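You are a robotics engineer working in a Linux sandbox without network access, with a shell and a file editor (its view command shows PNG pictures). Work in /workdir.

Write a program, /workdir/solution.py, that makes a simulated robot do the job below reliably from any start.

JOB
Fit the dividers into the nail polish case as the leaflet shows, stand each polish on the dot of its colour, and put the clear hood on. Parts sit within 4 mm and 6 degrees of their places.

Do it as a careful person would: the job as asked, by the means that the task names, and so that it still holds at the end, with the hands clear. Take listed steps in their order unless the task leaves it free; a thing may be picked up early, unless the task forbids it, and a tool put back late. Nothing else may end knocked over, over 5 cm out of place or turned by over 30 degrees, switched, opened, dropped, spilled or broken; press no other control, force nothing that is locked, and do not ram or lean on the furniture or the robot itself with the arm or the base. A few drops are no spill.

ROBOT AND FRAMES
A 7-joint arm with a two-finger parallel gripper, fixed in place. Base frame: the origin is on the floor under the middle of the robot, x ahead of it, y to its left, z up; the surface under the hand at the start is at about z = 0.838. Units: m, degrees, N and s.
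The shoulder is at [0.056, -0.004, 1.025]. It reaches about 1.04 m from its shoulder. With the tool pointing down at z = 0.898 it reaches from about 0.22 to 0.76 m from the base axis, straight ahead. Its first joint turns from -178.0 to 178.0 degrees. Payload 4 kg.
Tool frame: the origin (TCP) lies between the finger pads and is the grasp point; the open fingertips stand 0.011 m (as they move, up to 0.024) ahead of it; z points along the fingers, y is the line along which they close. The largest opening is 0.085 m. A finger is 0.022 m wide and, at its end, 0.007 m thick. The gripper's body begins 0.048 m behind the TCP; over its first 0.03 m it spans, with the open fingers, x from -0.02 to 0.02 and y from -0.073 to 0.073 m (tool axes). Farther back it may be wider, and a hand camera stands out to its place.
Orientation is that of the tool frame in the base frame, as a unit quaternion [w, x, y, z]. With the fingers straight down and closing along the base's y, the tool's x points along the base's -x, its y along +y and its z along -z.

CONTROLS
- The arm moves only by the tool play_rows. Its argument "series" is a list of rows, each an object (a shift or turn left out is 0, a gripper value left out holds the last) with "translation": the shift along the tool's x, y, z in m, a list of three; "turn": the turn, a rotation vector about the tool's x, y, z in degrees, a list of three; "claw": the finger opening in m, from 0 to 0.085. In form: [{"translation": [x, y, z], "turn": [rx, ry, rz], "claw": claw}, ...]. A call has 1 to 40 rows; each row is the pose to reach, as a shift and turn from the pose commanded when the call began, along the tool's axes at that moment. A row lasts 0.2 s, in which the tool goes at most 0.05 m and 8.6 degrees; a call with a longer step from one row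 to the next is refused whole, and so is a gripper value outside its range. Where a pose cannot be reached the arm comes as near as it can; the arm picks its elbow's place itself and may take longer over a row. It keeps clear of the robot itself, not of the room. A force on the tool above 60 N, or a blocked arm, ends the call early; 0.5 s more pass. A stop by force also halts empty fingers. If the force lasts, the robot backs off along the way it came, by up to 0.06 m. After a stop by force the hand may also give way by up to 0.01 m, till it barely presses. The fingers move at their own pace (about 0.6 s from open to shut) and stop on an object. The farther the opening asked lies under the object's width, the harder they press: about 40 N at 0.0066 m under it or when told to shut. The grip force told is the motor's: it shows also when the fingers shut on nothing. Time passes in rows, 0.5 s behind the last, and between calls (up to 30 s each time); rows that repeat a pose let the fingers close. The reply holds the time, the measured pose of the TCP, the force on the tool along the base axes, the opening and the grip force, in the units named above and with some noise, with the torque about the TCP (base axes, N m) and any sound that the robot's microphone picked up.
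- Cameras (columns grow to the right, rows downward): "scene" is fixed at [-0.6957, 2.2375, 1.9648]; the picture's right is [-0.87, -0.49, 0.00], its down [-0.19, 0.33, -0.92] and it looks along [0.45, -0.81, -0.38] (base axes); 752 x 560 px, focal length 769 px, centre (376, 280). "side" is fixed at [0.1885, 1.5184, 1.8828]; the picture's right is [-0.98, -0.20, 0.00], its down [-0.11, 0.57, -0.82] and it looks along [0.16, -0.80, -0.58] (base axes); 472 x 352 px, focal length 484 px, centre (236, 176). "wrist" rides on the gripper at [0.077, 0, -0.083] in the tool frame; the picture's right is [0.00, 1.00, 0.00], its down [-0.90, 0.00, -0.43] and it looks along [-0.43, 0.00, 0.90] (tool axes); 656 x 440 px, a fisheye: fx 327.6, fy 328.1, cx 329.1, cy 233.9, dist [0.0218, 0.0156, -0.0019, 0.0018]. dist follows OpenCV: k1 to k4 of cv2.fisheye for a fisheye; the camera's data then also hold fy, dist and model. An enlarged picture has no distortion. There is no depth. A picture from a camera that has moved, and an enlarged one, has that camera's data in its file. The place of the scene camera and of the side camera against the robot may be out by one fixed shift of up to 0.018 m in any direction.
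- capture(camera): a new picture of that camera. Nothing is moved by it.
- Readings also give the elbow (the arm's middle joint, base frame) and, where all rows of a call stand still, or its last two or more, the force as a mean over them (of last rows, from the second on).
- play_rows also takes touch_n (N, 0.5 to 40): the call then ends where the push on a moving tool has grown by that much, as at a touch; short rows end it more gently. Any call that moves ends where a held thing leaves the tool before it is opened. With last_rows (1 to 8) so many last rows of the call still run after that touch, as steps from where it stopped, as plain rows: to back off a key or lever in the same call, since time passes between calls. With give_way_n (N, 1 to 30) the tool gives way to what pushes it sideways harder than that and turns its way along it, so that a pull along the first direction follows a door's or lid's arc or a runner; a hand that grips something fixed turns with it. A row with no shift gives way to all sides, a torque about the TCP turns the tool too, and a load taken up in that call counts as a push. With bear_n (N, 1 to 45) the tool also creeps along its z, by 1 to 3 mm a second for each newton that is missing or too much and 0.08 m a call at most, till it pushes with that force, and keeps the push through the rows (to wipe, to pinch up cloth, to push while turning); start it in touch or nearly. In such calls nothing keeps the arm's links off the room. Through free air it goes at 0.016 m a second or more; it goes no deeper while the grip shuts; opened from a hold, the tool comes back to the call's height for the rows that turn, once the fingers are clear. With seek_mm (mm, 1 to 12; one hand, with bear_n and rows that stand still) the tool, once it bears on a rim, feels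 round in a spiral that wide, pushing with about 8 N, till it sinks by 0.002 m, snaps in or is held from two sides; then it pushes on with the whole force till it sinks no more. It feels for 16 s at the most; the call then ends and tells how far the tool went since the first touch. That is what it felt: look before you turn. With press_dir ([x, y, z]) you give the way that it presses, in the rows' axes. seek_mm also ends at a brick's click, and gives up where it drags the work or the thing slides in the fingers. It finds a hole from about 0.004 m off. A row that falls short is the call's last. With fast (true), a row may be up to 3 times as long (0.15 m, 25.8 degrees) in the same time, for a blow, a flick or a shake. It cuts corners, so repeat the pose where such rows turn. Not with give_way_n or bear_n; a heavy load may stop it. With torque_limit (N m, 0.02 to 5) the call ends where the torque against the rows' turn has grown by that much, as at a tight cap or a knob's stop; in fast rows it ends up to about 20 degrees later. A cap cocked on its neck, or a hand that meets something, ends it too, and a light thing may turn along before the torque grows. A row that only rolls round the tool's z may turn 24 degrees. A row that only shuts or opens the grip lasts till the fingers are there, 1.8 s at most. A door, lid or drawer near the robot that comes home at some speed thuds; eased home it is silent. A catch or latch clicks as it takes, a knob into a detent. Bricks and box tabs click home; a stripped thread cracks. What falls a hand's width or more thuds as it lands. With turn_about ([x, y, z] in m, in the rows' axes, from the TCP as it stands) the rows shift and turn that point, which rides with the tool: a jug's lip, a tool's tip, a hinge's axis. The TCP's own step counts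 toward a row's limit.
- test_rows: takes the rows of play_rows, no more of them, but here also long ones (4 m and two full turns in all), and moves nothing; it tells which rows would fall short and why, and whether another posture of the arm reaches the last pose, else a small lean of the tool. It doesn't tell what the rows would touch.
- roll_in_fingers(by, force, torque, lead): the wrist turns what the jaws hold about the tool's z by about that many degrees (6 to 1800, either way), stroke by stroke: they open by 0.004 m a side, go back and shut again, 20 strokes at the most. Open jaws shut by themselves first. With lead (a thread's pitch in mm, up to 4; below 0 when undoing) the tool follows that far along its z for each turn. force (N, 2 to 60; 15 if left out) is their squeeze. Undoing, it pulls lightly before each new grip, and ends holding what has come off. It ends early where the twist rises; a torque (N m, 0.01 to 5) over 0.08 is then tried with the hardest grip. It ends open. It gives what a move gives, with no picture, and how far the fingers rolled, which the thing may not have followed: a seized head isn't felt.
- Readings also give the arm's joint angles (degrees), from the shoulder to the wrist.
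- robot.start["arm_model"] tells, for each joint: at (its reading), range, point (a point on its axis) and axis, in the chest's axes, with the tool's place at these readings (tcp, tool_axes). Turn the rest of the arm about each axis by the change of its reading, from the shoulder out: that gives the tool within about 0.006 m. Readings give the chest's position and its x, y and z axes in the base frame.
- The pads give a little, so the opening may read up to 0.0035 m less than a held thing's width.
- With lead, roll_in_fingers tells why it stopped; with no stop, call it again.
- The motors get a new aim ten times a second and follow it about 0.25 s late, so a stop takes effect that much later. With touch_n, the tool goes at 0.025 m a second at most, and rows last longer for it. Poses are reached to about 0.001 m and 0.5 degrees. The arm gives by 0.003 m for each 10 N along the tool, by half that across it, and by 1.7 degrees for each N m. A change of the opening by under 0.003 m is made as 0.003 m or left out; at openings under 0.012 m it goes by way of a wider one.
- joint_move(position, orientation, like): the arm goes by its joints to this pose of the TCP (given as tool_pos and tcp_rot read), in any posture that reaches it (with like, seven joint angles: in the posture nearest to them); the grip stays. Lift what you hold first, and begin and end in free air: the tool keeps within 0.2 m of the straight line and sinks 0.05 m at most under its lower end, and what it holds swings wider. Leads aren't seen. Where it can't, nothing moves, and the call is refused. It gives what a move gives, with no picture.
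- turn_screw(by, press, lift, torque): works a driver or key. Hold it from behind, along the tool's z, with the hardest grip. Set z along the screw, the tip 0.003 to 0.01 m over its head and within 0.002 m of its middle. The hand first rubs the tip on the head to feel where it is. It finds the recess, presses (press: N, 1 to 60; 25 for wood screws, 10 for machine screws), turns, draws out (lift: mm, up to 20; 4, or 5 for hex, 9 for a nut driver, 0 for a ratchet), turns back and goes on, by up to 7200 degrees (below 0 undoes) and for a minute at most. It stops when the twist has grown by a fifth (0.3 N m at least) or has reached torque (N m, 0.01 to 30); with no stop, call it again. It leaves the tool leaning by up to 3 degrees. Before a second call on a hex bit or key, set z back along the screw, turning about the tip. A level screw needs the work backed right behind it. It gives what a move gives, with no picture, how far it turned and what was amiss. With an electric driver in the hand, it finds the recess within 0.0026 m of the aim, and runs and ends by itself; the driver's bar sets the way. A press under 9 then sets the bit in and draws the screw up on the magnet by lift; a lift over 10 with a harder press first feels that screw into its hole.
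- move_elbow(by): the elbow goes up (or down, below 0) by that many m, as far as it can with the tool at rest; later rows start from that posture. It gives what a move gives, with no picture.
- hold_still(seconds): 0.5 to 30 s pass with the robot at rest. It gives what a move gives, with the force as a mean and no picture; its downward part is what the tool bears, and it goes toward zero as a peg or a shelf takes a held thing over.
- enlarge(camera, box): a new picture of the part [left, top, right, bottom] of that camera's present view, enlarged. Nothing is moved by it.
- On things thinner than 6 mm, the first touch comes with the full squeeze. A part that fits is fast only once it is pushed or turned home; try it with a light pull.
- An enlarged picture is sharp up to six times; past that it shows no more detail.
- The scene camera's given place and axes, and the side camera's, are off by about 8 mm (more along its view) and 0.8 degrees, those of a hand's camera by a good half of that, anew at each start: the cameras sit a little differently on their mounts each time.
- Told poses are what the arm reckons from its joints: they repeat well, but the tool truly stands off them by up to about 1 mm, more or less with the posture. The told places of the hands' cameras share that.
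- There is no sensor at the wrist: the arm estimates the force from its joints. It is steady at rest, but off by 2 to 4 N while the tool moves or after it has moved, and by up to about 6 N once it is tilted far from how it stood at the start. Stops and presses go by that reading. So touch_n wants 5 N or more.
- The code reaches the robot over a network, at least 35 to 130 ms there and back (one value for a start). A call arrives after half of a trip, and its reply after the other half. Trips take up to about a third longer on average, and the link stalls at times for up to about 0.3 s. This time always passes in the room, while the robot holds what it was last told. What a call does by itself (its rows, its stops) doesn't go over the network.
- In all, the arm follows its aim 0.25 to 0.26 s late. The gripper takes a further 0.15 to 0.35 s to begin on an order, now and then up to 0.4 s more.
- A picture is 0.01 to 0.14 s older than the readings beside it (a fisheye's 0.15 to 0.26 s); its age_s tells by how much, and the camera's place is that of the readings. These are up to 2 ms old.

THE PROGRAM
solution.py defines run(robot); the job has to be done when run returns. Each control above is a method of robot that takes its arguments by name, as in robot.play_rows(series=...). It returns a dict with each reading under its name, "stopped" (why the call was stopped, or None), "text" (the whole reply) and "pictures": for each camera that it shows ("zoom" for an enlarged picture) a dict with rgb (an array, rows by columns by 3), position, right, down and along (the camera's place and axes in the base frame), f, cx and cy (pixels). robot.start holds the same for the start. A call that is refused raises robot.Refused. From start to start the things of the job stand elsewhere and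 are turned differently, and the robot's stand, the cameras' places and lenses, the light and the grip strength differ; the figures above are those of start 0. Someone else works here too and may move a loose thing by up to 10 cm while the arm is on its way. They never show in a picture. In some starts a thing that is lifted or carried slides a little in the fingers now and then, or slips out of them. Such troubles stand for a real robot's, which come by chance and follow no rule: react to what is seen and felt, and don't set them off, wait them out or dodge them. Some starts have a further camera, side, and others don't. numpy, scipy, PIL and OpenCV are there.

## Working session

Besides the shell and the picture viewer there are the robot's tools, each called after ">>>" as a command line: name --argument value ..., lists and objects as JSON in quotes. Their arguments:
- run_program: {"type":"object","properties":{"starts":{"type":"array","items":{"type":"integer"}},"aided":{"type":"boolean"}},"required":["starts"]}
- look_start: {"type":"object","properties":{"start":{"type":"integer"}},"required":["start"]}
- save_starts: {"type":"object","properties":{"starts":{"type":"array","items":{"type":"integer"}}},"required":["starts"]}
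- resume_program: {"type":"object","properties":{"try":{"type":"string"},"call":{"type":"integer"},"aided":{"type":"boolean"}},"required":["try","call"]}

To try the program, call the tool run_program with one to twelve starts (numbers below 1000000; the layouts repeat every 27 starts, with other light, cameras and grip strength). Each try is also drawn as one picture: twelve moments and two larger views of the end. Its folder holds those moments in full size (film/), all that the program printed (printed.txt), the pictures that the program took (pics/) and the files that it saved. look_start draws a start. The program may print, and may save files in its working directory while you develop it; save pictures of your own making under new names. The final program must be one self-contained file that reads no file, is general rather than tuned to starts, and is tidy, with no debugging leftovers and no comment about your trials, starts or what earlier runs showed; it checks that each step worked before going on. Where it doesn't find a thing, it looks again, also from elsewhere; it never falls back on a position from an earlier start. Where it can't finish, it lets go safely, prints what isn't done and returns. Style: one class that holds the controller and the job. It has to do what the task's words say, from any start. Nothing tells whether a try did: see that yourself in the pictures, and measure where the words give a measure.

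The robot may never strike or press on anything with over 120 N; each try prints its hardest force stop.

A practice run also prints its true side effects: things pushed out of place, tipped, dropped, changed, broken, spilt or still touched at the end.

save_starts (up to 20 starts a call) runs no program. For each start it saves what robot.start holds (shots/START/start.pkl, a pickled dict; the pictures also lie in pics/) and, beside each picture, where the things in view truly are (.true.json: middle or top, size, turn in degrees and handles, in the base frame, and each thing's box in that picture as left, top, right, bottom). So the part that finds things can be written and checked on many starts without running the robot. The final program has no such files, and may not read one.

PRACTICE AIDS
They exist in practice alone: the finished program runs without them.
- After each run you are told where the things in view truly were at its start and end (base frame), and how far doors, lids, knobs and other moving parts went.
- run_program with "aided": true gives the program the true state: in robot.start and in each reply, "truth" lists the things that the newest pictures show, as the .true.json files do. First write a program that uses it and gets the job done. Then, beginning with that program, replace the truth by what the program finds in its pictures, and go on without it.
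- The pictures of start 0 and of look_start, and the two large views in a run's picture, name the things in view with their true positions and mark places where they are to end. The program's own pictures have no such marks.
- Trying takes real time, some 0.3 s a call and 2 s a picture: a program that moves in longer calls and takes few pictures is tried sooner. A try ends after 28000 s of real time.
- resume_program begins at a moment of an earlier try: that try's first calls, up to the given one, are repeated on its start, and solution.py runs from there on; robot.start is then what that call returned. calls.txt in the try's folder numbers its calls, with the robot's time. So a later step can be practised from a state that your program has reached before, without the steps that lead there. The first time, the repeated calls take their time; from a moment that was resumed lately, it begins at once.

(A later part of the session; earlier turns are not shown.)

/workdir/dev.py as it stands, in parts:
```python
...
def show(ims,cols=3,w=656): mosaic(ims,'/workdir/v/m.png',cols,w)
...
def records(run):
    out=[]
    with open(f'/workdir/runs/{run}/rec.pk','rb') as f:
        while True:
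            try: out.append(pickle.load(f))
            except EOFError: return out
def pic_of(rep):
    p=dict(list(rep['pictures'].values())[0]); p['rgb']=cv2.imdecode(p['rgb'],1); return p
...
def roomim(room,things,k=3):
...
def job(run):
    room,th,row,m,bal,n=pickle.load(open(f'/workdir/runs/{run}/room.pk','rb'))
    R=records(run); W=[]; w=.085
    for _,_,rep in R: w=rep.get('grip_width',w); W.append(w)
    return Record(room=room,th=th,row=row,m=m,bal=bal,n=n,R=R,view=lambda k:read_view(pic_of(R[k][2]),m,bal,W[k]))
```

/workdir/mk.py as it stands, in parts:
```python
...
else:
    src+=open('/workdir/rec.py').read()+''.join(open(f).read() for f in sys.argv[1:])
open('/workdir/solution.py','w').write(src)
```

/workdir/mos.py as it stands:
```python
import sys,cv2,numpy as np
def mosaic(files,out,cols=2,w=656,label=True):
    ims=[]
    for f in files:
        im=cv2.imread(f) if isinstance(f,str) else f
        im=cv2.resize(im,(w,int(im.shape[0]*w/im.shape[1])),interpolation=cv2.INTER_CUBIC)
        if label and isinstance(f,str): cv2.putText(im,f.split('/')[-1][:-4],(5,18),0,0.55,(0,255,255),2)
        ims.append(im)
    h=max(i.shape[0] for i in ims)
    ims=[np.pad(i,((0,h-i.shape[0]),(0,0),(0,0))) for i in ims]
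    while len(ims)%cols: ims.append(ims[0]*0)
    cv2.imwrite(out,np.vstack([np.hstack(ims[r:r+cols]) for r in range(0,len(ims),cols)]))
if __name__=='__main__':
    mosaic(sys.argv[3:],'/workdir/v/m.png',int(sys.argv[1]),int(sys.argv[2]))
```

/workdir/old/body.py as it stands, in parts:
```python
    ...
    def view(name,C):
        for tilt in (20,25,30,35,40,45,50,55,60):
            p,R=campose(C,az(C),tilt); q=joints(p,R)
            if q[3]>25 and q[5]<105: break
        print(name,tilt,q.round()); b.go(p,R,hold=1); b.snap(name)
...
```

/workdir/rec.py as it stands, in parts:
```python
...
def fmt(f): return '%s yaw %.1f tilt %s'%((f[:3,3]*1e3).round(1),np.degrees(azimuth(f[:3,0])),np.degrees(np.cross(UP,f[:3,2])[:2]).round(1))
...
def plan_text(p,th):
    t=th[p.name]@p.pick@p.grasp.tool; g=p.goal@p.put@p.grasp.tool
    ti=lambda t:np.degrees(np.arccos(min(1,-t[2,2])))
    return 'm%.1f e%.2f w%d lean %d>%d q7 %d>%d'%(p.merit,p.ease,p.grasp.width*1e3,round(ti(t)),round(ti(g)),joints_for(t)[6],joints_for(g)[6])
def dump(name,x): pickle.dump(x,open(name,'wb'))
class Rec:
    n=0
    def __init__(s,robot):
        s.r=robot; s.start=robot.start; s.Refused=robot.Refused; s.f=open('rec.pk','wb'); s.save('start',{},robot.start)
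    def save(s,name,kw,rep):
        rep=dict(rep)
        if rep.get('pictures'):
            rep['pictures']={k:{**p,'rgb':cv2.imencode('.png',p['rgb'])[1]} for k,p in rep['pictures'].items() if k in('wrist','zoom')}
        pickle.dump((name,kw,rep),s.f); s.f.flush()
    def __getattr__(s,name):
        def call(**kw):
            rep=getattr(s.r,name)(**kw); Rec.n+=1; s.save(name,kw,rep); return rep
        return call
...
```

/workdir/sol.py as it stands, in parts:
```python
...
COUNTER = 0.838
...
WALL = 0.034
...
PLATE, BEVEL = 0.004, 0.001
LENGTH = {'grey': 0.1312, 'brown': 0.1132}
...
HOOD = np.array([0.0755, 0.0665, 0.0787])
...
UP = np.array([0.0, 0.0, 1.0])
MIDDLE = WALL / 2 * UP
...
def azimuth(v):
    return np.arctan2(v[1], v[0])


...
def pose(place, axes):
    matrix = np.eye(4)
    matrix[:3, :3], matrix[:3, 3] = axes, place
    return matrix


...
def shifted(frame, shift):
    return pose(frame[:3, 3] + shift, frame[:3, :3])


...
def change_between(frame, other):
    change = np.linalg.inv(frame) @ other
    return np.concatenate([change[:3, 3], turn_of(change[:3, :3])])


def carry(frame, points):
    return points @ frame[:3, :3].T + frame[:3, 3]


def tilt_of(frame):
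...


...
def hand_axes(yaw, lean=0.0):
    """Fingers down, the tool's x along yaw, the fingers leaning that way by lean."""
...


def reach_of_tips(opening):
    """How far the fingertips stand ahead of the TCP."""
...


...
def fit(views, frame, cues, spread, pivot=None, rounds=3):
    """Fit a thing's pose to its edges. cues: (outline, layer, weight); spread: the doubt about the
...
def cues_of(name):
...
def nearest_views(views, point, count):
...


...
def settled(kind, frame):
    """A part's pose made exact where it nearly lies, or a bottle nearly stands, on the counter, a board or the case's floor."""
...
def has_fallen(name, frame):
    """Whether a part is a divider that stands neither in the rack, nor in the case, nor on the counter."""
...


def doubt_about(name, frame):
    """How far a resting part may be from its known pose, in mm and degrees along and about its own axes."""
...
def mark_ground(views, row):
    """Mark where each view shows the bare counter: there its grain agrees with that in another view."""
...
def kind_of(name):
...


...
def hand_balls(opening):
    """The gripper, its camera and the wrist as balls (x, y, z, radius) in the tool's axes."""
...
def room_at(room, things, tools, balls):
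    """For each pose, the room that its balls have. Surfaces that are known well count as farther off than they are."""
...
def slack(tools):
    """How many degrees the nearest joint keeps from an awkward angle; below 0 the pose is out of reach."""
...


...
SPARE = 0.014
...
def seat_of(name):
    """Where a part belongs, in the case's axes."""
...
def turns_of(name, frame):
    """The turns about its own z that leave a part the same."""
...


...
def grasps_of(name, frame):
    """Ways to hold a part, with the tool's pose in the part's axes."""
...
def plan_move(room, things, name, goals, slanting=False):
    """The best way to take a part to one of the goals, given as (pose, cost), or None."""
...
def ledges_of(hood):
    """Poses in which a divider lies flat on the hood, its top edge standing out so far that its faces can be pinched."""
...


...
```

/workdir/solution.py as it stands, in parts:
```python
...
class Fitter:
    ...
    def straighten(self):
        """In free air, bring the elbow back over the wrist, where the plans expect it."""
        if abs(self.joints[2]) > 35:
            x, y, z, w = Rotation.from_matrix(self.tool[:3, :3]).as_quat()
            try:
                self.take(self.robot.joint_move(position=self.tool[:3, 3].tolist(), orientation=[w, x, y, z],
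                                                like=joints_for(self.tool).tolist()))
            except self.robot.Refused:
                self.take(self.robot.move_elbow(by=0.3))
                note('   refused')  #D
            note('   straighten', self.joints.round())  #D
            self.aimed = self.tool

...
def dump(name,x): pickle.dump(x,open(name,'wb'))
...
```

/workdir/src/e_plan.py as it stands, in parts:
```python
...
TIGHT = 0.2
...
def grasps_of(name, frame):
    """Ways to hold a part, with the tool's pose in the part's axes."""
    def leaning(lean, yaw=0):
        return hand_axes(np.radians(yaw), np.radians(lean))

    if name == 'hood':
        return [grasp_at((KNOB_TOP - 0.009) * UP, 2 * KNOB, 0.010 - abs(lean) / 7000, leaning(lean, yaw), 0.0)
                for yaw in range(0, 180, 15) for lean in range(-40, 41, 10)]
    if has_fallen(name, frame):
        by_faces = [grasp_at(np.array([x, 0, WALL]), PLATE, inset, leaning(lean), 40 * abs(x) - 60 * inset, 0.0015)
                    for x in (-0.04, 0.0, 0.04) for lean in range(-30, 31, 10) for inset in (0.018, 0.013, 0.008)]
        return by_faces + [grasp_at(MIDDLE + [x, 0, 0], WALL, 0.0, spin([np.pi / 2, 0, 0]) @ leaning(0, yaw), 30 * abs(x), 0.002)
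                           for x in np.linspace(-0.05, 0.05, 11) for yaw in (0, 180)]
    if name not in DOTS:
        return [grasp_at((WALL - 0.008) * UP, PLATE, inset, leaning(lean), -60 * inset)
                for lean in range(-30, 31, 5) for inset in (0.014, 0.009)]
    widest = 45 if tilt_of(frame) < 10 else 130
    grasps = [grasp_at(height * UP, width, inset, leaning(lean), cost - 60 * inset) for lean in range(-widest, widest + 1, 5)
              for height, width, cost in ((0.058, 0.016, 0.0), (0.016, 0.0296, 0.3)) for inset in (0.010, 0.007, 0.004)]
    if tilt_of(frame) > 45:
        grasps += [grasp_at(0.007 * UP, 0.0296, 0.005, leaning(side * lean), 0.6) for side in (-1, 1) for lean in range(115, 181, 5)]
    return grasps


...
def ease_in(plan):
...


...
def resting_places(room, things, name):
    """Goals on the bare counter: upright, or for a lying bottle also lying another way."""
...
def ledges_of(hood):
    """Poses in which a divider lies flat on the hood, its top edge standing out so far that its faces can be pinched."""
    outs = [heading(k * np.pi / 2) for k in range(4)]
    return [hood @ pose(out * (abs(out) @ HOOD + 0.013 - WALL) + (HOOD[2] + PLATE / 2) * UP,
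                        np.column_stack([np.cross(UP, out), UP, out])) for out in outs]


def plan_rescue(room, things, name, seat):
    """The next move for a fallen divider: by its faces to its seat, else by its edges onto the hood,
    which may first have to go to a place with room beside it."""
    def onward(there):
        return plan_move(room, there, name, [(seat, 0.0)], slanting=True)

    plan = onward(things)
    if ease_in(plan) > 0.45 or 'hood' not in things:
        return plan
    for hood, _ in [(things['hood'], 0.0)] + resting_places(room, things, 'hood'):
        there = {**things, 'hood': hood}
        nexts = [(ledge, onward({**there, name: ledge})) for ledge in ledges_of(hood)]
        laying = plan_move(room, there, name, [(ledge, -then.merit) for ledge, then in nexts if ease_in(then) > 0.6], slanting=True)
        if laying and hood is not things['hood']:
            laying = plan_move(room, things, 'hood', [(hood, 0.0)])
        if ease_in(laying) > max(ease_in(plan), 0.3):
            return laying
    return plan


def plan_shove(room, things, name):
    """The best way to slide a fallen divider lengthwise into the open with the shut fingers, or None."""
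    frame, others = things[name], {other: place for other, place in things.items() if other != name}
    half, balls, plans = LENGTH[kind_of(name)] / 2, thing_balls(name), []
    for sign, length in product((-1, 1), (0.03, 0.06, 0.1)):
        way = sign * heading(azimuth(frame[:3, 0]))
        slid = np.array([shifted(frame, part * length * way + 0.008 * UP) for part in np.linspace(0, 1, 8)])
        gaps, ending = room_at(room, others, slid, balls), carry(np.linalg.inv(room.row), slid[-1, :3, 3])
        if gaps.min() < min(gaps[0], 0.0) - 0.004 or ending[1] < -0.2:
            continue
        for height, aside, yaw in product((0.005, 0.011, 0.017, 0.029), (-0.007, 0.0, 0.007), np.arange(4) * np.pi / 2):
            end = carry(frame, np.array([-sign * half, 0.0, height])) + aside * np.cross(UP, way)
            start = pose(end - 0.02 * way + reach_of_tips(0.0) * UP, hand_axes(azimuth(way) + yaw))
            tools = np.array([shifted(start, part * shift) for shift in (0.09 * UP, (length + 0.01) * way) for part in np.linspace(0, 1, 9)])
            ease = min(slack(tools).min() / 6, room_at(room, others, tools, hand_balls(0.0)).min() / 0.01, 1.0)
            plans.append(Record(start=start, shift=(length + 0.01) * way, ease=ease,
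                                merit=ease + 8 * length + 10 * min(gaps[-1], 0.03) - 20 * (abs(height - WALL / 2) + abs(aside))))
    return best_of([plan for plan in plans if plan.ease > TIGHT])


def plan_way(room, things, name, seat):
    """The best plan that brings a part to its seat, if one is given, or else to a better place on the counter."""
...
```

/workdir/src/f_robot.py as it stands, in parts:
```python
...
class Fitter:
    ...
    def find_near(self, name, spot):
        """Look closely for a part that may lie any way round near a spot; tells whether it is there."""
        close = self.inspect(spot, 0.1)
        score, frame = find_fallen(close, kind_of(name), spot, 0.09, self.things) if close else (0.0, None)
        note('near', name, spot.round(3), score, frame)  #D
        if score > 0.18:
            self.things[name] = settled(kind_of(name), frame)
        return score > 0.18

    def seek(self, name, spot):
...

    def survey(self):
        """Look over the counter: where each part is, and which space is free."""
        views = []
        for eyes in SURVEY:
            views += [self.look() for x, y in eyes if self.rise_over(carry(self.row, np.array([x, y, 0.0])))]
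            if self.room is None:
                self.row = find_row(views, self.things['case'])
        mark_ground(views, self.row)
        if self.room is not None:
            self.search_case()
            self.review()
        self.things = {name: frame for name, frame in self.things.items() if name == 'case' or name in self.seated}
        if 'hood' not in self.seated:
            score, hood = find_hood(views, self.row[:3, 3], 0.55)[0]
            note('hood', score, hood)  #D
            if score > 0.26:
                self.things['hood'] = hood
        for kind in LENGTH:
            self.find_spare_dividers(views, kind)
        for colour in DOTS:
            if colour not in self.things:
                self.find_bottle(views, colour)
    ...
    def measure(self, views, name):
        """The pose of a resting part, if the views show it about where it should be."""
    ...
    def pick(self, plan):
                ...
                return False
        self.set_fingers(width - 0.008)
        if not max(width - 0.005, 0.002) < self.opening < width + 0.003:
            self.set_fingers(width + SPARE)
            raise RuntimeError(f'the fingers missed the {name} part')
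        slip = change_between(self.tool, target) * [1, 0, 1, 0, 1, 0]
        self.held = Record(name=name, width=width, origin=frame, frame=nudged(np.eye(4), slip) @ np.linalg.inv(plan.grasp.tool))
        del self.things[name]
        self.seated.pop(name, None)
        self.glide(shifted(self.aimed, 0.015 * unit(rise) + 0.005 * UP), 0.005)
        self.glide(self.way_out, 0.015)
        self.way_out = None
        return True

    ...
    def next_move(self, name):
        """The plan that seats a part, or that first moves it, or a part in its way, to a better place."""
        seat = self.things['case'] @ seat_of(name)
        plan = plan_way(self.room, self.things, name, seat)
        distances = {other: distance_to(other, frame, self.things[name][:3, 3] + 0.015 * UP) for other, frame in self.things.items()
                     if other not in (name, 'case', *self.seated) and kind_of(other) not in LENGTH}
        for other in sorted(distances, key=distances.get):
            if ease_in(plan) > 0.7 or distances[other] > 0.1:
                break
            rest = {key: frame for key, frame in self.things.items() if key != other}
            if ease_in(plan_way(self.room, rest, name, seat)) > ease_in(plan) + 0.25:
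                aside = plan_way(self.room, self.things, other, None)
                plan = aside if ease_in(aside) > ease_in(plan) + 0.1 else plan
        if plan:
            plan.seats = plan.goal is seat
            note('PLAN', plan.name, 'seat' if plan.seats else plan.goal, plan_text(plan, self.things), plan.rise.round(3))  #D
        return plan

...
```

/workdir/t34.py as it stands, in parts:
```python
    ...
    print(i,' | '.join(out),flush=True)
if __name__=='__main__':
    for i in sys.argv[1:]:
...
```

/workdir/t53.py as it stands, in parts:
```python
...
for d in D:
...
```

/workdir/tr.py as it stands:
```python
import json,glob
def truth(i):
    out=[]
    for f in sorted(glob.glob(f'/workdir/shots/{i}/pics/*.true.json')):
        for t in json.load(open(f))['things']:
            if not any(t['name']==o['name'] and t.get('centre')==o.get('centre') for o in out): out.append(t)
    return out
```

```bash
cd /workdir && for s in 136 140 141 142 144; do echo == $s; grep -E 'LOST|TROUBLE|PLAN|near|SHOVE|BUMP|lowered|SEAT' runs/024_start$s/log.txt | awk '/LOST/{f=1} f' | sed 's/ yaw [-0-9.]* tilt \[[^]]*\]//g' | cut -c1-130 | head -48; done
```

```text
== 136
[67] LOST grey 1 [518.8 300.2 957. ] None
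[67] TROUBLE the grey 1 part slipped out of the fingers 
[112] PLAN grey 1 seat m24.4 e2.04 w4 lean 1>0 q7 12>-84 [0.    0.    0.075]
[125] lowered -0.0004
[130] SEAT grey 1 0.7281
[130] PLAN grey 2 seat m24.4 e2.04 w4 lean 2>0 q7 12>-84 [0.    0.    0.075]
[143] lowered -0.0002
[148] SEAT grey 2 0.4699
[148] PLAN brown 1 seat m23.4 e1.10 w4 lean 1>0 q7 19>8 [0.    0.    0.075]
[161] lowered -0.0008
[166] SEAT brown 1 0.0599
[166] PLAN hood [561.2 -49.9 838. ] m21.7 e2.32 w24 lean 0>0 q7 16>35 [0.   0.   0.09]
[178] lowered 0.001
[182] PLAN brown 2 seat m24.0 e1.19 w4 lean 1>0 q7 21>2 [0.    0.    0.075]
[193] LOST brown 2 [383.  397.8 956.5] None
[193] TROUBLE the brown 2 part slipped out of the fingers 
[243] near brown 2 [0.384 0.4   0.867] 0.3872 [385.6 401.3 849.8]
[243] PLAN brown 2 seat m18.5 e0.59 w4 lean 1>0 q7 3>2 [0.    0.    0.075]
[256] lowered 0.0234
[266] lowered 0.0173
[273] lowered 0.0154
[280] lowered 0.0143
[287] lowered 0.0147
[294] lowered 0.0146
[301] lowered 0.0158
[308] lowered 0.0181
[315] lowered 0.015
[316] TROUBLE the brown 2 part does not go in 
[323] lowered 0.0157
[329] lowered 0.0039
[381] near brown 2 [0.049 0.509 0.854] 0.4364 [ 49.7 507.7 838.5]
[381] PLAN brown 2 seat m23.9 e1.19 w4 lean 0>0 q7 -37>2 [0.    0.    0.075]
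[394] lowered -0.0006
[399] SEAT brown 2 0.5372
== 140
[84] LOST grey 2 [ 511.1 -133.   956.6] None
[84] TROUBLE the grey 2 part slipped out of the fingers 
[128] PLAN grey 2 seat m24.4 e2.04 w4 lean 1>0 q7 25>83 [0.    0.    0.075]
[141] lowered -0.0007
[146] SEAT grey 2 0.261
[146] PLAN brown 1 seat m23.4 e1.09 w4 lean 0>0 q7 31>-3 [0.    0.    0.075]
[157] LOST brown 1 [549.9  26.7 960.6] None
[157] TROUBLE the brown 1 part slipped out of the fingers 
[208] near brown 1 [0.548 0.027 0.868] 0.3398 [549.6  27.2 850. ]
[208] PLAN brown 1 seat m23.2 e1.13 w4 lean 1>0 q7 -2>-3 [0.    0.    0.075]
[221] lowered 0.0301
[228] lowered -0.001
[233] SEAT brown 1 0.5002
[233] PLAN hood [ 323.6 -333.9  838. ] m21.8 e3.00 w24 lean 0>0 q7 -2>16 [0.   0.   0.09]
[245] lowered 0.0009
[249] PLAN brown 2 seat m24.0 e1.19 w4 lean 1>0 q7 33>-8 [0.    0.    0.075]
[262] lowered -0.0011
[267] SEAT brown 2 0.0257
== 141
[69] LOST grey 1 [547.7 279.4 957.3] None
[69] TROUBLE the grey 1 part slipped out of the fingers 
[114] PLAN grey 1 seat m24.3 e2.04 w4 lean 1>0 q7 18>-89 [0.    0.    0.075]
[127] lowered -0.0007
[132] SEAT grey 1 0.1702
[132] PLAN grey 2 seat m24.3 e2.04 w4 lean 1>0 q7 20>-89 [0.    0.    0.075]
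[145] lowered -0.0014
[150] SEAT grey 2 0.5348
[150] PLAN brown 1 seat m23.7 e1.19 w4 lean 0>0 q7 24>2 [0.    0.    0.075]
[163] lowered -0.0008
[168] SEAT brown 1 0.3949
[168] PLAN hood [601.7 -25.9 838. ] m21.6 e3.00 w24 lean 10>10 q7 -10>6 [0.   0.   0.09]
[180] lowered 0.0012
[184] PLAN brown 2 seat m24.0 e1.19 w4 lean 1>0 q7 27>-2 [0.    0.    0.075]
[192] LOST brown 2 [451.4 417.9 961.6] None
[192] TROUBLE the brown 2 part slipped out of the fingers 
[242] near brown 2 [0.448 0.417 0.865] 0.447 [449.1 416.8 848.5]
[242] PLAN brown 2 seat m23.1 e1.06 w4 lean 1>0 q7 -2>-2 [0.    0.    0.075]
[255] lowered -0.0013
[260] SEAT brown 2 0.1987
== 142
[72] LOST grey 1 [540.1  23.3 959.4] None
[72] TROUBLE the grey 1 part slipped out of the fingers 
[129] near grey 1 [0.521 0.025 0.873] 0.5898 [536.2  17.1 876.4]
[129] PLAN grey 1 [ 570.6 -347.4  925. ] m26.3 e0.34 w34 lean 19>0 q7 30>127 [-0.004  0.04   0.113]
[141] lowered 0.005
[145] PLAN hood [ 381.  -285.3  838. ] m20.9 e1.54 w24 lean 10>10 q7 -29>-20 [0.   0.   0.09]
[158] lowered -0.0002
[162] PLAN grey 1 [ 335.4 -287.2  918.8] m27.8 e0.34 w34 lean 0>0 q7 -53>-41 [-0.    0.    0.12]
[168] TROUBLE the fingers missed the grey 1 part 
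[225] near grey 1 [ 0.321 -0.288  0.922] 0.4881 [ 337. -288.  917.]
[225] PLAN grey 1 seat m16.3 e0.91 w4 lean 78>0 q7 -89>82 [-0.117 -0.005  0.026]
[241] lowered -0.0003
[246] SEAT grey 1 0.45
[246] PLAN grey 2 seat m24.0 e1.88 w4 lean 5>5 q7 22>89 [0.    0.    0.075]
[259] lowered 0.0004
[264] SEAT grey 2 0.3381
[264] PLAN brown 1 seat m23.2 e0.99 w4 lean 5>5 q7 25>-5 [0.    0.    0.075]
[277] lowered -0.0011
[282] SEAT brown 1 0.1893
[282] PLAN brown 2 seat m23.2 e1.01 w4 lean 5>5 q7 28>-11 [0.    0.    0.075]
[290] LOST brown 2 [537.8 -46.3 986.7] None
[290] TROUBLE the brown 2 part slipped out of the fingers 
[348] near brown 2 [ 0.506 -0.134  0.85 ] 0.4774 [ 506.2 -151.1  848.3]
[348] PLAN brown 2 [ 379.1 -231.4  918. ] m27.9 e0.34 w34 lean 11>0 q7 31>36 [-0.022 -0.007  0.118]
[360] lowered 0.0038
[364] PLAN brown 2 seat m14.8 e0.88 w4 lean 90>0 q7 83>-10 [-0.005  0.12  -0.   ]
[382] lowered -0.0009
[387] SEAT brown 2 0.4351
== 144
[78] LOST grey 1 [ 480.7 -121.2  957.2] None
[78] TROUBLE the grey 1 part slipped out of the fingers 
[128] PLAN grey 1 seat m24.4 e2.04 w4 lean 0>0 q7 14>87 [0.    0.    0.075]
[141] lowered -0.0006
[146] SEAT grey 1 0.1765
[146] PLAN grey 2 seat m24.4 e2.04 w4 lean 1>0 q7 17>87 [0.    0.    0.075]
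[159] lowered -0.0007
[164] SEAT grey 2 0.2428
[164] PLAN brown 1 seat m23.8 e1.19 w4 lean 1>0 q7 22>0 [0.    0.    0.075]
[172] LOST brown 1 [496.2 -13.2 960.6] None
[172] TROUBLE the brown 1 part slipped out of the fingers 
[230] near brown 1 [0.504 0.004 0.885] 0.473 [504.  -13.9 885. ]
[230] PLAN brown 1 [ 430.4 -334.1  926.3] m22.7 e0.34 w34 lean 2>0 q7 0>133 [-0.001 -0.003  0.12 ]
[242] lowered 0.0028
[246] PLAN brown 1 seat m15.2 e0.91 w4 lean 90>0 q7 -84>0 [-0.12   0.002  0.   ]
[263] lowered 0.0011
[268] SEAT brown 1 0.2623
[268] PLAN hood [ 309.2 -348.2  838. ] m22.0 e3.00 w24 lean 0>0 q7 -7>8 [0.   0.   0.09]
[280] lowered 0.0013
[284] PLAN brown 2 seat m24.0 e1.19 w4 lean 1>0 q7 27>-5 [0.    0.    0.075]
[297] lowered -0.0004
[302] SEAT brown 2 0.4625
```

```bash
cd /workdir && export OMP_NUM_THREADS=1 && cat > pz.py <<'EOF'
# pz.py run:call ... -> mosaic of the pictures of these calls
from dev import *
ims=[];cache={}
for a in sys.argv[1:]:
    run,ks=a.split(':'); R=cache.setdefault(run,records(run))
    for k in map(int,ks.split(',')):
        while R[k][0] not in('enlarge','capture'): k-=1
        im=pic_of(R[k][2])['rgb'][:,:,::-1].copy(); cv2.putText(im,f'{run[-3:]}:{k}',(5,30),0,1,(0,0,255),2); ims.append(im)
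show(ims,5,390)
EOF
python3 pz.py 024_start135:136,149 024_start137:207,219,237,257,259,314,333,345,400 024_start138:136,160,176,339
```

```text
(no output)
```

View /workdir/v/m.png

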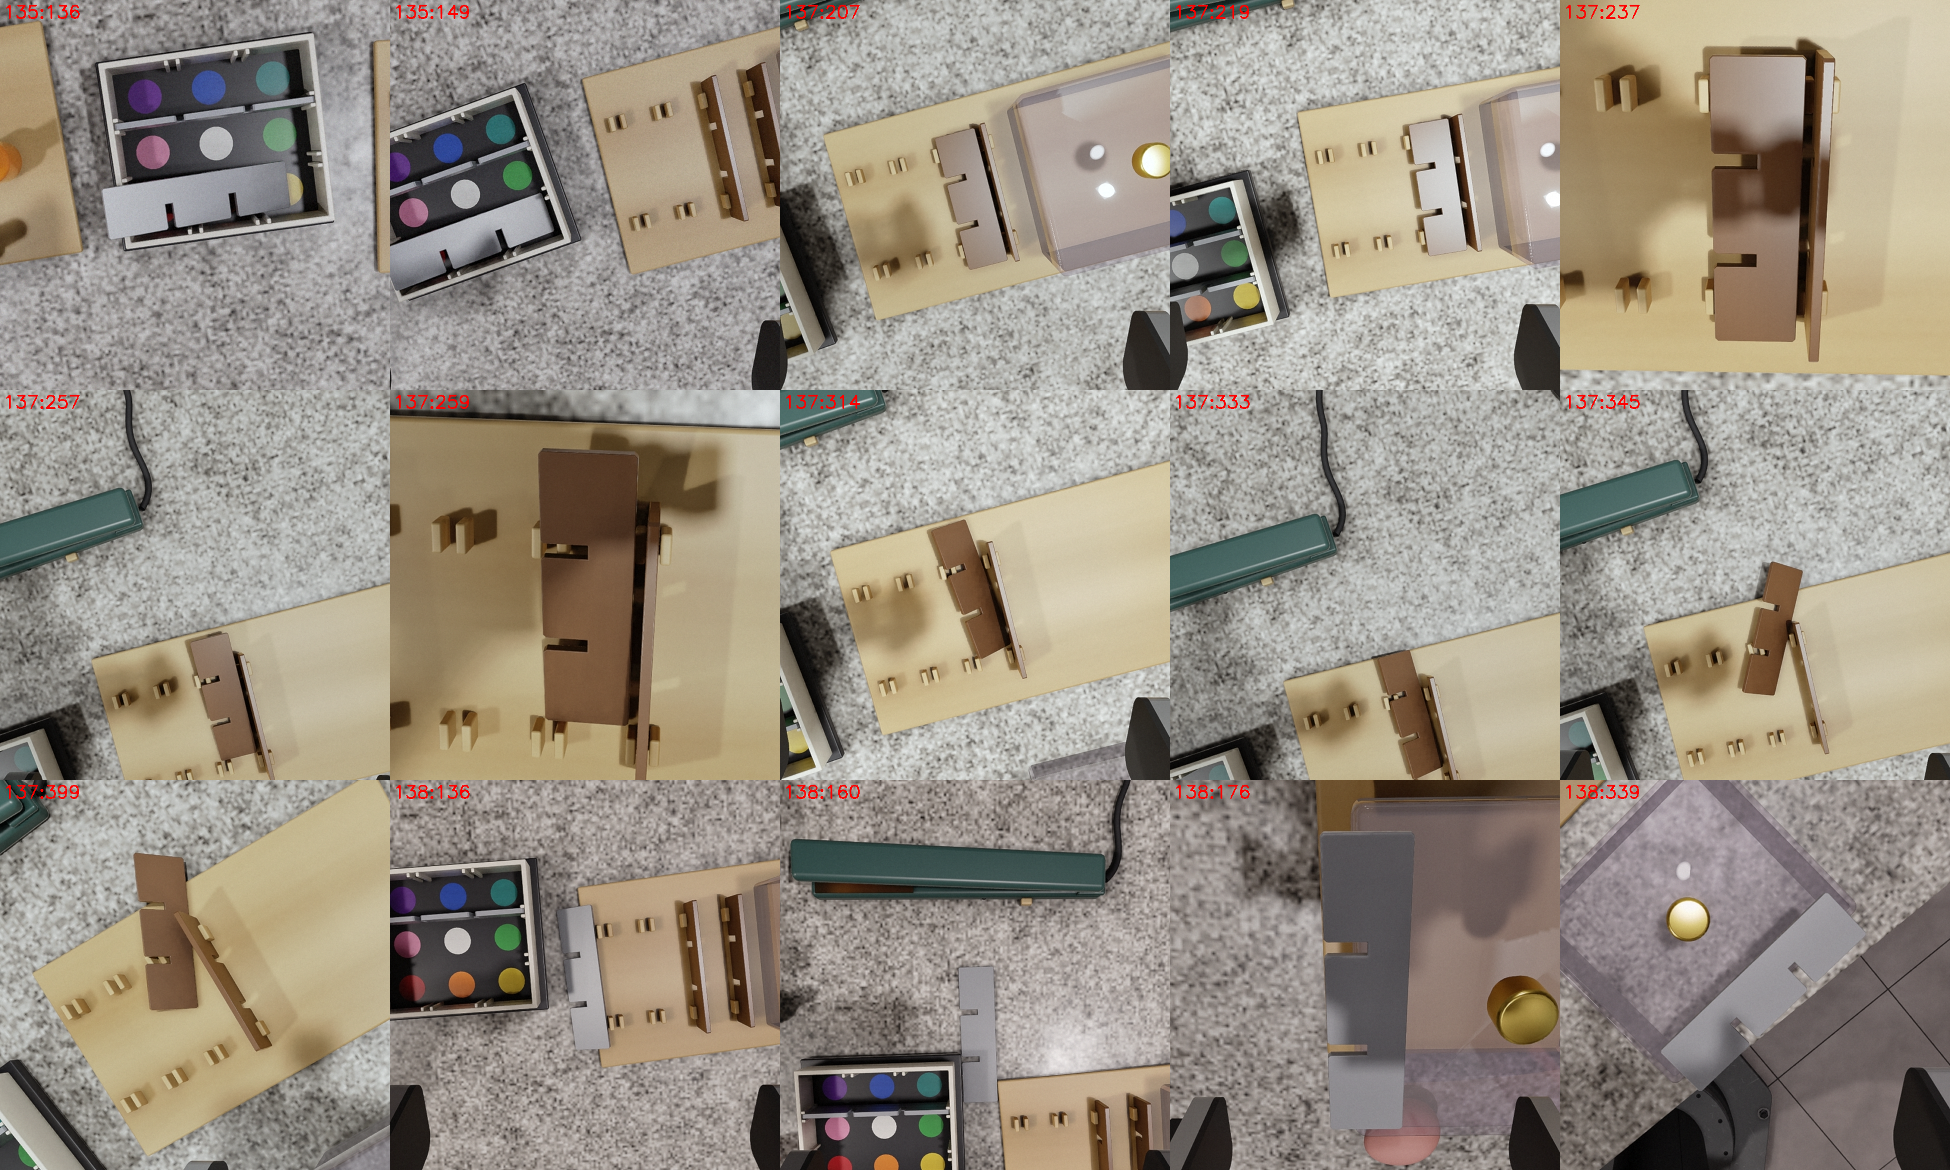

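```bash
cd /workdir && export OMP_NUM_THREADS=1 && cp solution.py v/sol_024.py && cat > replay.py <<'EOF'
# replay.py build.py run N : runs a build against the recorded replies up to call N, saves the Fitter's state to v/state_RUN_N.pk
import sys,os,pickle,gc,tempfile,cv2,numpy as np
build,run,N=sys.argv[1],sys.argv[2],int(sys.argv[3])
R=[]
with open(f'/workdir/runs/{run}/rec.pk','rb') as f:
    while len(R)<=N: R.append(pickle.load(f))
def rep(k):
    r=dict(R[k][2])
    if r.get('pictures'): r['pictures']={n:{**p,'rgb':cv2.imdecode(p['rgb'],1)} for n,p in r['pictures'].items()}
    return r
class Done(BaseException): pass
class Fake:
    class Refused(Exception): pass
    k=0; start=rep(0)
    def __getattr__(s,name):
        def call(**kw):
            s.k+=1
            if s.k>N: raise Done
            if R[s.k][0]!=name:
                if name=='joint_move': s.k-=1; raise Fake.Refused
                print('diverged at',s.k,name,R[s.k][0]); raise Done
            return rep(s.k)
        return call
G={'__name__':'build'}; exec(open(build).read(),G); os.chdir(tempfile.mkdtemp())
try: G['run'](Fake())
except Done:
    F=[o for o in gc.get_objects() if isinstance(o,G['Fitter'])][0]
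    pickle.dump({k:v for k,v in vars(F).items() if k not in('robot',)},open(f'/workdir/v/state_{run}_{N}.pk','wb')); print('saved')
EOF
(time python3 replay.py v/sol_024.py 024_start138 176) 2>&1 | tail -5 & (python3 replay.py v/sol_024.py 024_start142 145 | tail -2; python3 replay.py v/sol_024.py 024_start135 136 | tail -1); wait
```

```text
Trouble: the grey 1 part slipped out of the fingers
saved
saved

real	2m29.535s
user	2m26.278s
sys	0m0.996s
saved
```

```bash
cd /workdir && export OMP_NUM_THREADS=1 && cat >> dev.py <<'EOF'
def state(run,n): return Record(**pickle.load(open(f'/workdir/v/state_{run}_{n}.pk','rb')))
exec(open('/workdir/rec.py').read().split('class Rec')[0].replace('def fmt','def fmt2'))
EOF
cat > t54.py <<'EOF'
from dev import *
for run,n,name in(('024_start138',176,'grey 2'),('024_start142',145,'grey 1')):
    S=state(run,n); th=S.things; f=th[name]; print(run,fmt(f),'hood',fmt(th['hood']))
    print(' in hood axes',(carry(np.linalg.inv(th['hood']),carry(f,np.array([[0,0,0],[0,0,WALL]])))*1e3).round(1).tolist())
    seat=th['case']@seat_of(name)
    for k,fr in enumerate([f]+ledges_of(th['hood'])):
        t={**th,name:fr}; p=plan_move(S.room,t,name,[(seat,0)],True)
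        print('  ',k,fmt(fr),p and plan_text(p,t))
    others={k:v for k,v in th.items() if k!=name}
    for g in grasps_of(name,f):
        if g.width==PLATE and g.cost<-.4 and g.cost>-.5:
            tools=f@turns_of(name,f)@g.tool; balls=hand_balls(.018)+[0,0,reach_of_tips(.004)-reach_of_tips(.018),0]
            print('    ',slack(tools).round(),(room_at(S.room,others,tools,balls)*1e3).round(1),(room_at(None,others,tools,balls)*1e3).round(1),(room_at(None,{name:f},tools,balls)*1e3).round(1))
EOF
python3 t54.py
```

```text
024_start138 [574.   139.46 926.63] yaw -39.92 tilt [ 43.94 -36.77] hood [602.14 173.77 845.64] yaw 140.04 tilt [-0.07 -0.09]
 in hood axes [[-0.6, 44.4, 81.0], [-0.6, 78.4, 81.0]]
   0 [574.   139.46 926.63] yaw -39.92 tilt [ 43.94 -36.77] m12.8 e0.66 w4 lean 90>0 q7 -81>81
   1 [560.24 208.87 926.23] yaw -129.96 tilt [-36.79 -43.92] m7.7 e0.36 w4 lean 90>20 q7 86>58
   2 [572.79 138.99 926.34] yaw -39.96 tilt [ 43.92 -36.79] m14.9 e0.85 w4 lean 90>0 q7 -80>81
   3 [643.79 138.87 926.45] yaw 50.04 tilt [36.79 43.92] None
   4 [631.23 208.74 926.34] yaw 140.04 tilt [-43.92  36.79] None
     [ 18. -34.] [-0. -0.] [-0. -0.] [10. 10.]
     [ 22. -12.] [1.7 1.7] [1.7 1.7] [10. 10.]
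     [21.  2.] [3.9 3.9] [3.9 3.9] [10. 10.]
     [11. 11.] [6.6 6.6] [6.6 6.6] [10. 10.]
     [ 2. 21.] [3.9 3.9] [3.9 3.9] [10. 10.]
     [-12.  22.] [1.7 1.7] [1.7 1.7] [10. 10.]
     [-34.  18.] [-0. -0.] [-0. -0.] [10. 10.]
024_start142 [ 571.56 -348.24  925.24] yaw -86.80 tilt [  3.2  -57.21] hood [ 616.2 -345.3  844.4] yaw 92.71 tilt [-0.   -0.09]
 in hood axes [[-0.8, 44.6, 80.9], [-1.1, 78.6, 80.9]]
   0 [ 571.56 -348.24  925.24] yaw -86.80 tilt [  3.2  -57.21] m13.1 e0.68 w4 lean 90>0 q7 83>82
   1 [ 613.51 -290.86  925.1 ] yaw -177.29 tilt [-57.23  -2.71] None
   2 [ 570.63 -347.45  925.03] yaw -87.29 tilt [  2.71 -57.23] m14.9 e0.85 w4 lean 90>0 q7 84>82
   3 [ 618.66 -399.74  925.11] yaw 2.71 tilt [57.23  2.71] None
   4 [ 661.53 -343.15  925.17] yaw 92.71 tilt [-2.71 57.23] None
     [ 16. -39.] [0.3 0.5] [0.3 0.5] [10. 10.]
     [ 22. -19.] [2.  2.2] [2.  2.2] [10. 10.]
     [23. -3.] [4.2 4.5] [4.2 4.5] [10. 10.]
     [11. 11.] [6.8 6.8] [6.8 6.8] [10. 10.]
     [-3. 23.] [4.5 4.2] [4.5 4.2] [10. 10.]
     [-19.  22.] [2.2 2. ] [2.2 2. ] [10. 10.]
     [-39.  16.] [0.5 0.3] [0.5 0.3] [10. 10.]
```

```bash
cd /workdir && export OMP_NUM_THREADS=1 && python3 - <<'EOF'
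def edit(path,*pairs):
    s=open(path).read()
    for a,b in pairs:
        assert s.count(a)==1,(s.count(a),a)
        s=s.replace(a,b)
    open(path,'w').write(s)
open('ed.py','w').write('''def edit(path,*pairs):
    s=open(path).read()
    for a,b in pairs:
        assert s.count(a)==1,(s.count(a),a)
        s=s.replace(a,b)
    open(path,'w').write(s)
''')
edit('src/e_plan.py',
("for x in np.linspace(-0.05, 0.05, 11) for yaw in (0, 180)]","for x in np.linspace(-1, 1, 15) * (LENGTH[kind_of(name)] / 2 - 0.003) for yaw in (0, 180)]"),
("abs(out) @ HOOD + 0.013 - WALL","abs(out) @ HOOD + 0.014 - WALL"),
("""    for hood, _ in [(things['hood'], 0.0)] + resting_places(room, things, 'hood'):
""","""    on_hood = things[name][2, 3] > COUNTER + HOOD[2]
    for hood, _ in [(things['hood'], 0.0)] + ([] if on_hood else resting_places(room, things, 'hood')):
"""),
("part * length * way + 0.008 * UP) for part in np.linspace(0, 1, 8)])","part * length * way + 0.008 * UP) for part in np.linspace(0, 1, 40)])"),
("gaps.min() < min(gaps[0], 0.0) - 0.004","gaps.min() < min(gaps[0], 0.0) - 0.003"))
edit('src/f_robot.py',
("""                     if other not in (name, 'case', *self.seated) and kind_of(other) not in LENGTH}
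        for other in sorted(distances, key=distances.get):
            if ease_in(plan) > 0.7 or distances[other] > 0.1:
""","""                     if other not in (name, 'case', *self.seated) and not has_fallen(other, frame)}
        for other in sorted(distances, key=distances.get):
            if ease_in(plan) > (TIGHT if has_fallen(name, self.things[name]) else 0.7) or distances[other] > 0.1:
"""),
("""        self.things = {name: frame for name, frame in self.things.items() if name == 'case' or name in self.seated}
""","""        self.things = {name: frame for name, frame in self.things.items()
                       if name == 'case' or name in self.seated or self.still_stands(views, name)}
"""),
("""    def survey(self):""","""    def still_stands(self, views, name):
        \"\"\"Whether a spare divider is seen upright where it was.\"\"\"
        frame = self.things[name]
        if kind_of(name) not in LENGTH or has_fallen(name, frame):
            return False
        seen = self.measure(nearest_views(views, frame[:3, 3], 3), name)
        return seen is not None and np.linalg.norm(change_between(frame, seen)[:3]) < 0.003

    def survey(self):"""),
("""        if score > 0.18:
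            self.things[name] = settled(kind_of(name), frame)
        return score > 0.18
""","""        if score < 0.18:
            return False
        self.things[name], seat = settled(kind_of(name), frame), self.things['case'] @ seat_of(name)
        if np.linalg.norm(change_between(seat, frame)[:3]) < 0.0035 and tilt_of(self.things[name]) < 2.5:
            self.things[name], self.seated[name] = seat, seat_of(name)
        return True
"""),
("        self.seated.pop(name, None)\n",""))
EOF
cat > t55.py <<'EOF'
from dev import *
S=state('024_start135',136); th=S.things; name='grey 2'; seat=th['case']@seat_of(name)
p=plan_way(S.room,th,name,seat); print(p and (p.name,plan_text(p,th),carry(p.grasp.tool,.02*UP)[0]))
p=plan_shove(S.room,th,name); print(p and (p.shift,p.ease))
# still_stands on the re-surveys
for s,n0 in((137,160),(136,70),(138,88),(142,292),(144,175)):
    run=f'024_start{s}'; J=job(run); ks=[k for k in range(n0,n0+32) if J.R[k][0]=='capture'][1:15]; V=[J.view(k) for k in ks]
    T=[t for k in ks for t in J.R[k][2]['truth'] if 'divider' in t['name'] and 'board' not in t['name']]
    now={(tuple(t['centre']),t['tilt']) for t in T}
    mark_ground(V,J.row)
    for nm,f in J.room.fixed.items():
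        if not nm.startswith('rack'): continue
        kind=nm.split()[1]; g,sup=fit(nearest_views(V,f[:3,3],3),f,cues_of(kind),doubt_about(kind,f))
        there=[t for c,t in now if np.linalg.norm(np.array(c)-carry(f,MIDDLE))<.02]
        print(s,nm,'%.2f'%sup,'%.1f'%(np.linalg.norm(change_between(f,g)[:3])*1e3),there)
EOF
python3 t55.py; python3 t53.py
```

```text
('grey 2', 'm19.7 e0.34 w34 lean 17>0 q7 -69>-53', np.float64(0.0626))
None
137 rack grey 1 0.27 4.5 []
137 rack grey 2 0.20 0.1 []
137 rack brown 1 0.33 1.4 [90]
137 rack brown 2 0.87 0.0 [0]
136 rack grey 1 0.96 0.8 [0]
136 rack grey 2 0.87 0.5 [0]
136 rack brown 1 0.87 0.5 [0]
136 rack brown 2 0.85 0.2 [0]
138 rack grey 1 0.25 3.9 []
138 rack grey 2 0.20 0.3 []
138 rack brown 1 0.83 0.3 [0]
138 rack brown 2 0.84 0.1 [0]
142 rack grey 1 0.19 5.4 []
142 rack grey 2 0.20 1.1 []
142 rack brown 1 0.18 2.4 []
142 rack brown 2 0.20 1.8 []
144 rack grey 1 0.23 3.6 []
144 rack grey 2 0.20 0.5 []
144 rack brown 1 0.18 0.0 []
144 rack brown 2 0.85 0.4 [0]
019_start81 grey 1 tilt 6/7 -> grey 1 seat m22.6 e2.72 w4 lean 6>0 q7 15>-80 x0; t 2
019_start82 grey 2 tilt 90/90 -> grey 2 [0.4   0.134 0.919] m30.2 e0.34 w34 lean 1>0 q7 17>20 x0; grey 2 seat m16.5 e1.02 w4 lean 90>0 q7 -84>-84 x0; t 4
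019_start82 brown 1 tilt 30/32 -> shove (array([-0.065, -0.089, -0.   ]), np.float64(0.78)); brown 1 seat m21.5 e1.33 w4 lean 30>0 q7 -36>8 x0; t 14
019_start84 grey 1 tilt 88/90 -> shove (array([0.07 , 0.085, 0.   ]), 1.0); shove (array([0.045, 0.054, 0.   ]), 1.0); shove None; t 32
019_start86 grey 1 tilt 92/91 -> grey 1 [ 0.499 -0.314  0.927] m27.5 e0.34 w34 lean 15>0 q7 -134>-44 x27; grey 1 seat m16.5 e1.02 w4 lean 90>0 q7 85>84 x0; t 4
019_start87 brown 1 tilt 30/31 -> shove (array([-0.074, -0.081,  0.   ]), 1.0); brown 1 seat m20.3 e1.06 w4 lean 30>0 q7 50>2 x0; t 14
019_start88 brown 1 tilt 10/10 -> brown 1 seat m22.0 e1.19 w4 lean 10>0 q7 33>-4 x0; t 1
```

```bash
cd /workdir && export OMP_NUM_THREADS=1 && cat > t56.py <<'EOF'
from dev import *
D=pickle.load(open('v/strays.pk','rb')); d=D[3]; things=dict(d.things); name=d.name; room=d.room
things[name]=settled(d.kind,d.f); print(fmt(things[name]))
for sh in (0,.9,1.5):
    th={**things,name:shifted(things[name],np.array([.07,.085,0])*sh)}; f=th[name]
    G=[g for g in grasps_of(name,f) if g.width==WALL][::2]
    others={k:v for k,v in th.items() if k!=name}; w=WALL; balls=hand_balls(w+SPARE)+[0,0,reach_of_tips(w)-reach_of_tips(w+SPARE),0]
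    T=np.array([f@turns_of(name,f)[k]@g.tool for g in G for k in (0,1)]); T=T[T[:,2,2]<0]
    print(sh,'all',(room_at(room,others,T,balls)*100).round(2),'\n   things',(room_at(None,others,T,balls)*100).round(2))
cv2.imwrite('v/m.png',roomim(room,th,5))
EOF
python3 t56.py
```

```text
[429.36 331.16 840.  ] yaw 50.26 tilt [-36.63 -44.06]
0 all [-3. -3. -3. -3. -3. -3. -3. -3. -3. -3. -3. -3. -3. -3. -3.] 
   things [ 1.    1.   -0.2  -1.53 -1.53 -1.53 -1.53 -1.53 -1.53 -1.53 -1.53 -1.53 -1.53 -1.53 -1.53]
0.9 all [-3.   -3.   -3.   -3.   -3.   -3.   -1.53 -1.53 -1.26 -0.01  0.73  0.14 -0.25 -0.35 -0.36] 
   things [-1.53 -1.53 -1.53 -1.53 -1.53 -1.53 -1.53 -1.53 -1.26 -0.01  1.    1.    1.    1.    1.  ]
1.5 all [-1.53 -0.85  0.57  0.48 -0.05 -0.32 -0.37 -0.34 -0.27 -0.46 -1.28 -2.16 -3.05 -3.96 -4.91] 
   things [-1.53 -0.85  0.57  1.    1.    1.    1.    1.    1.    1.    1.    1.    1.    1.    1.  ]
```

View /workdir/v/m.png

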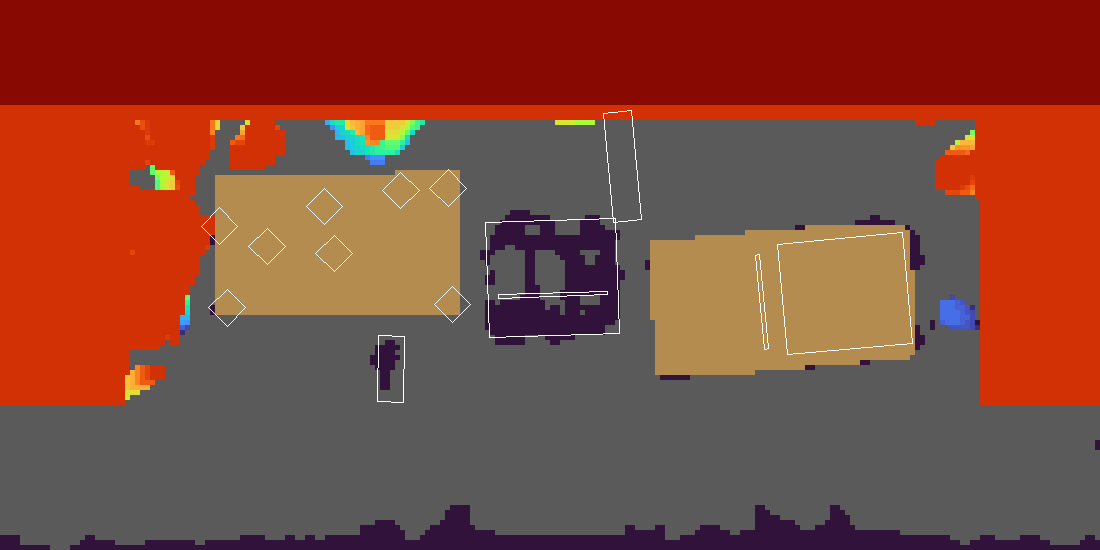

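```bash
cd /workdir && export OMP_NUM_THREADS=1 && python3 - <<'EOF'
from ed import edit
edit('src/e_plan.py',
("product((-1, 1), (0.03, 0.06, 0.1)):","product((-1, 1), (0.03, 0.06, 0.09, 0.12)):"),
("""        for height, aside, yaw in""","""        over = carry(slid[-1], MIDDLE) + reach_of_tips(WALL) * UP
        hands = np.array([pose(over, hand_axes(azimuth(way) + yaw)) for yaw in (0, np.pi)])
        gain = 100 * np.clip(room_at(room, others, hands, hand_balls(WALL + SPARE)).max(), -0.02, 0.02) + 4 * length
        for height, aside, yaw in"""),
("merit=ease + 8 * length + 10 * min(gaps[-1], 0.03) - 20 *","merit=ease + gain - 20 *"),
("for shift in (0.09 * UP, (length + 0.01) * way) for part in np.linspace(0, 1, 9)])","for shift in (0.09 * UP, (length + 0.01) * way) for part in np.linspace(0, 1, 12)])"))
EOF
python3 t53.py
```

```text
019_start81 grey 1 tilt 6/7 -> grey 1 seat m22.6 e2.72 w4 lean 6>0 q7 15>-80 x0; t 1
019_start82 grey 2 tilt 90/90 -> grey 2 [0.4   0.134 0.919] m30.2 e0.34 w34 lean 1>0 q7 17>20 x0; grey 2 seat m16.5 e1.02 w4 lean 90>0 q7 -84>-84 x0; t 4
019_start82 brown 1 tilt 30/32 -> shove (array([-0.059, -0.081, -0.   ]), np.float64(0.78)); brown 1 seat m20.7 e1.20 w4 lean 30>0 q7 -36>8 x0; t 14
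019_start84 grey 1 tilt 88/90 -> shove (array([-0.083, -0.1  , -0.   ]), np.float64(0.57)); grey 1 [0.572 0.138 0.926] m28.4 e0.34 w34 lean 0>0 q7 8>126 x0; grey 1 seat m16.6 e1.02 w4 lean 90>0 q7 -81>82 x0; t 16
019_start86 grey 1 tilt 92/91 -> grey 1 [ 0.499 -0.314  0.927] m27.5 e0.34 w34 lean 15>0 q7 -134>-44 x27; grey 1 seat m16.5 e1.02 w4 lean 90>0 q7 85>84 x0; t 3
019_start87 brown 1 tilt 30/31 -> shove (array([-0.088, -0.096,  0.   ]), 1.0); brown 1 seat m20.6 e1.06 w4 lean 30>0 q7 52>2 x0; t 14
019_start88 brown 1 tilt 10/10 -> brown 1 seat m22.0 e1.19 w4 lean 10>0 q7 33>-4 x0; t 1
```

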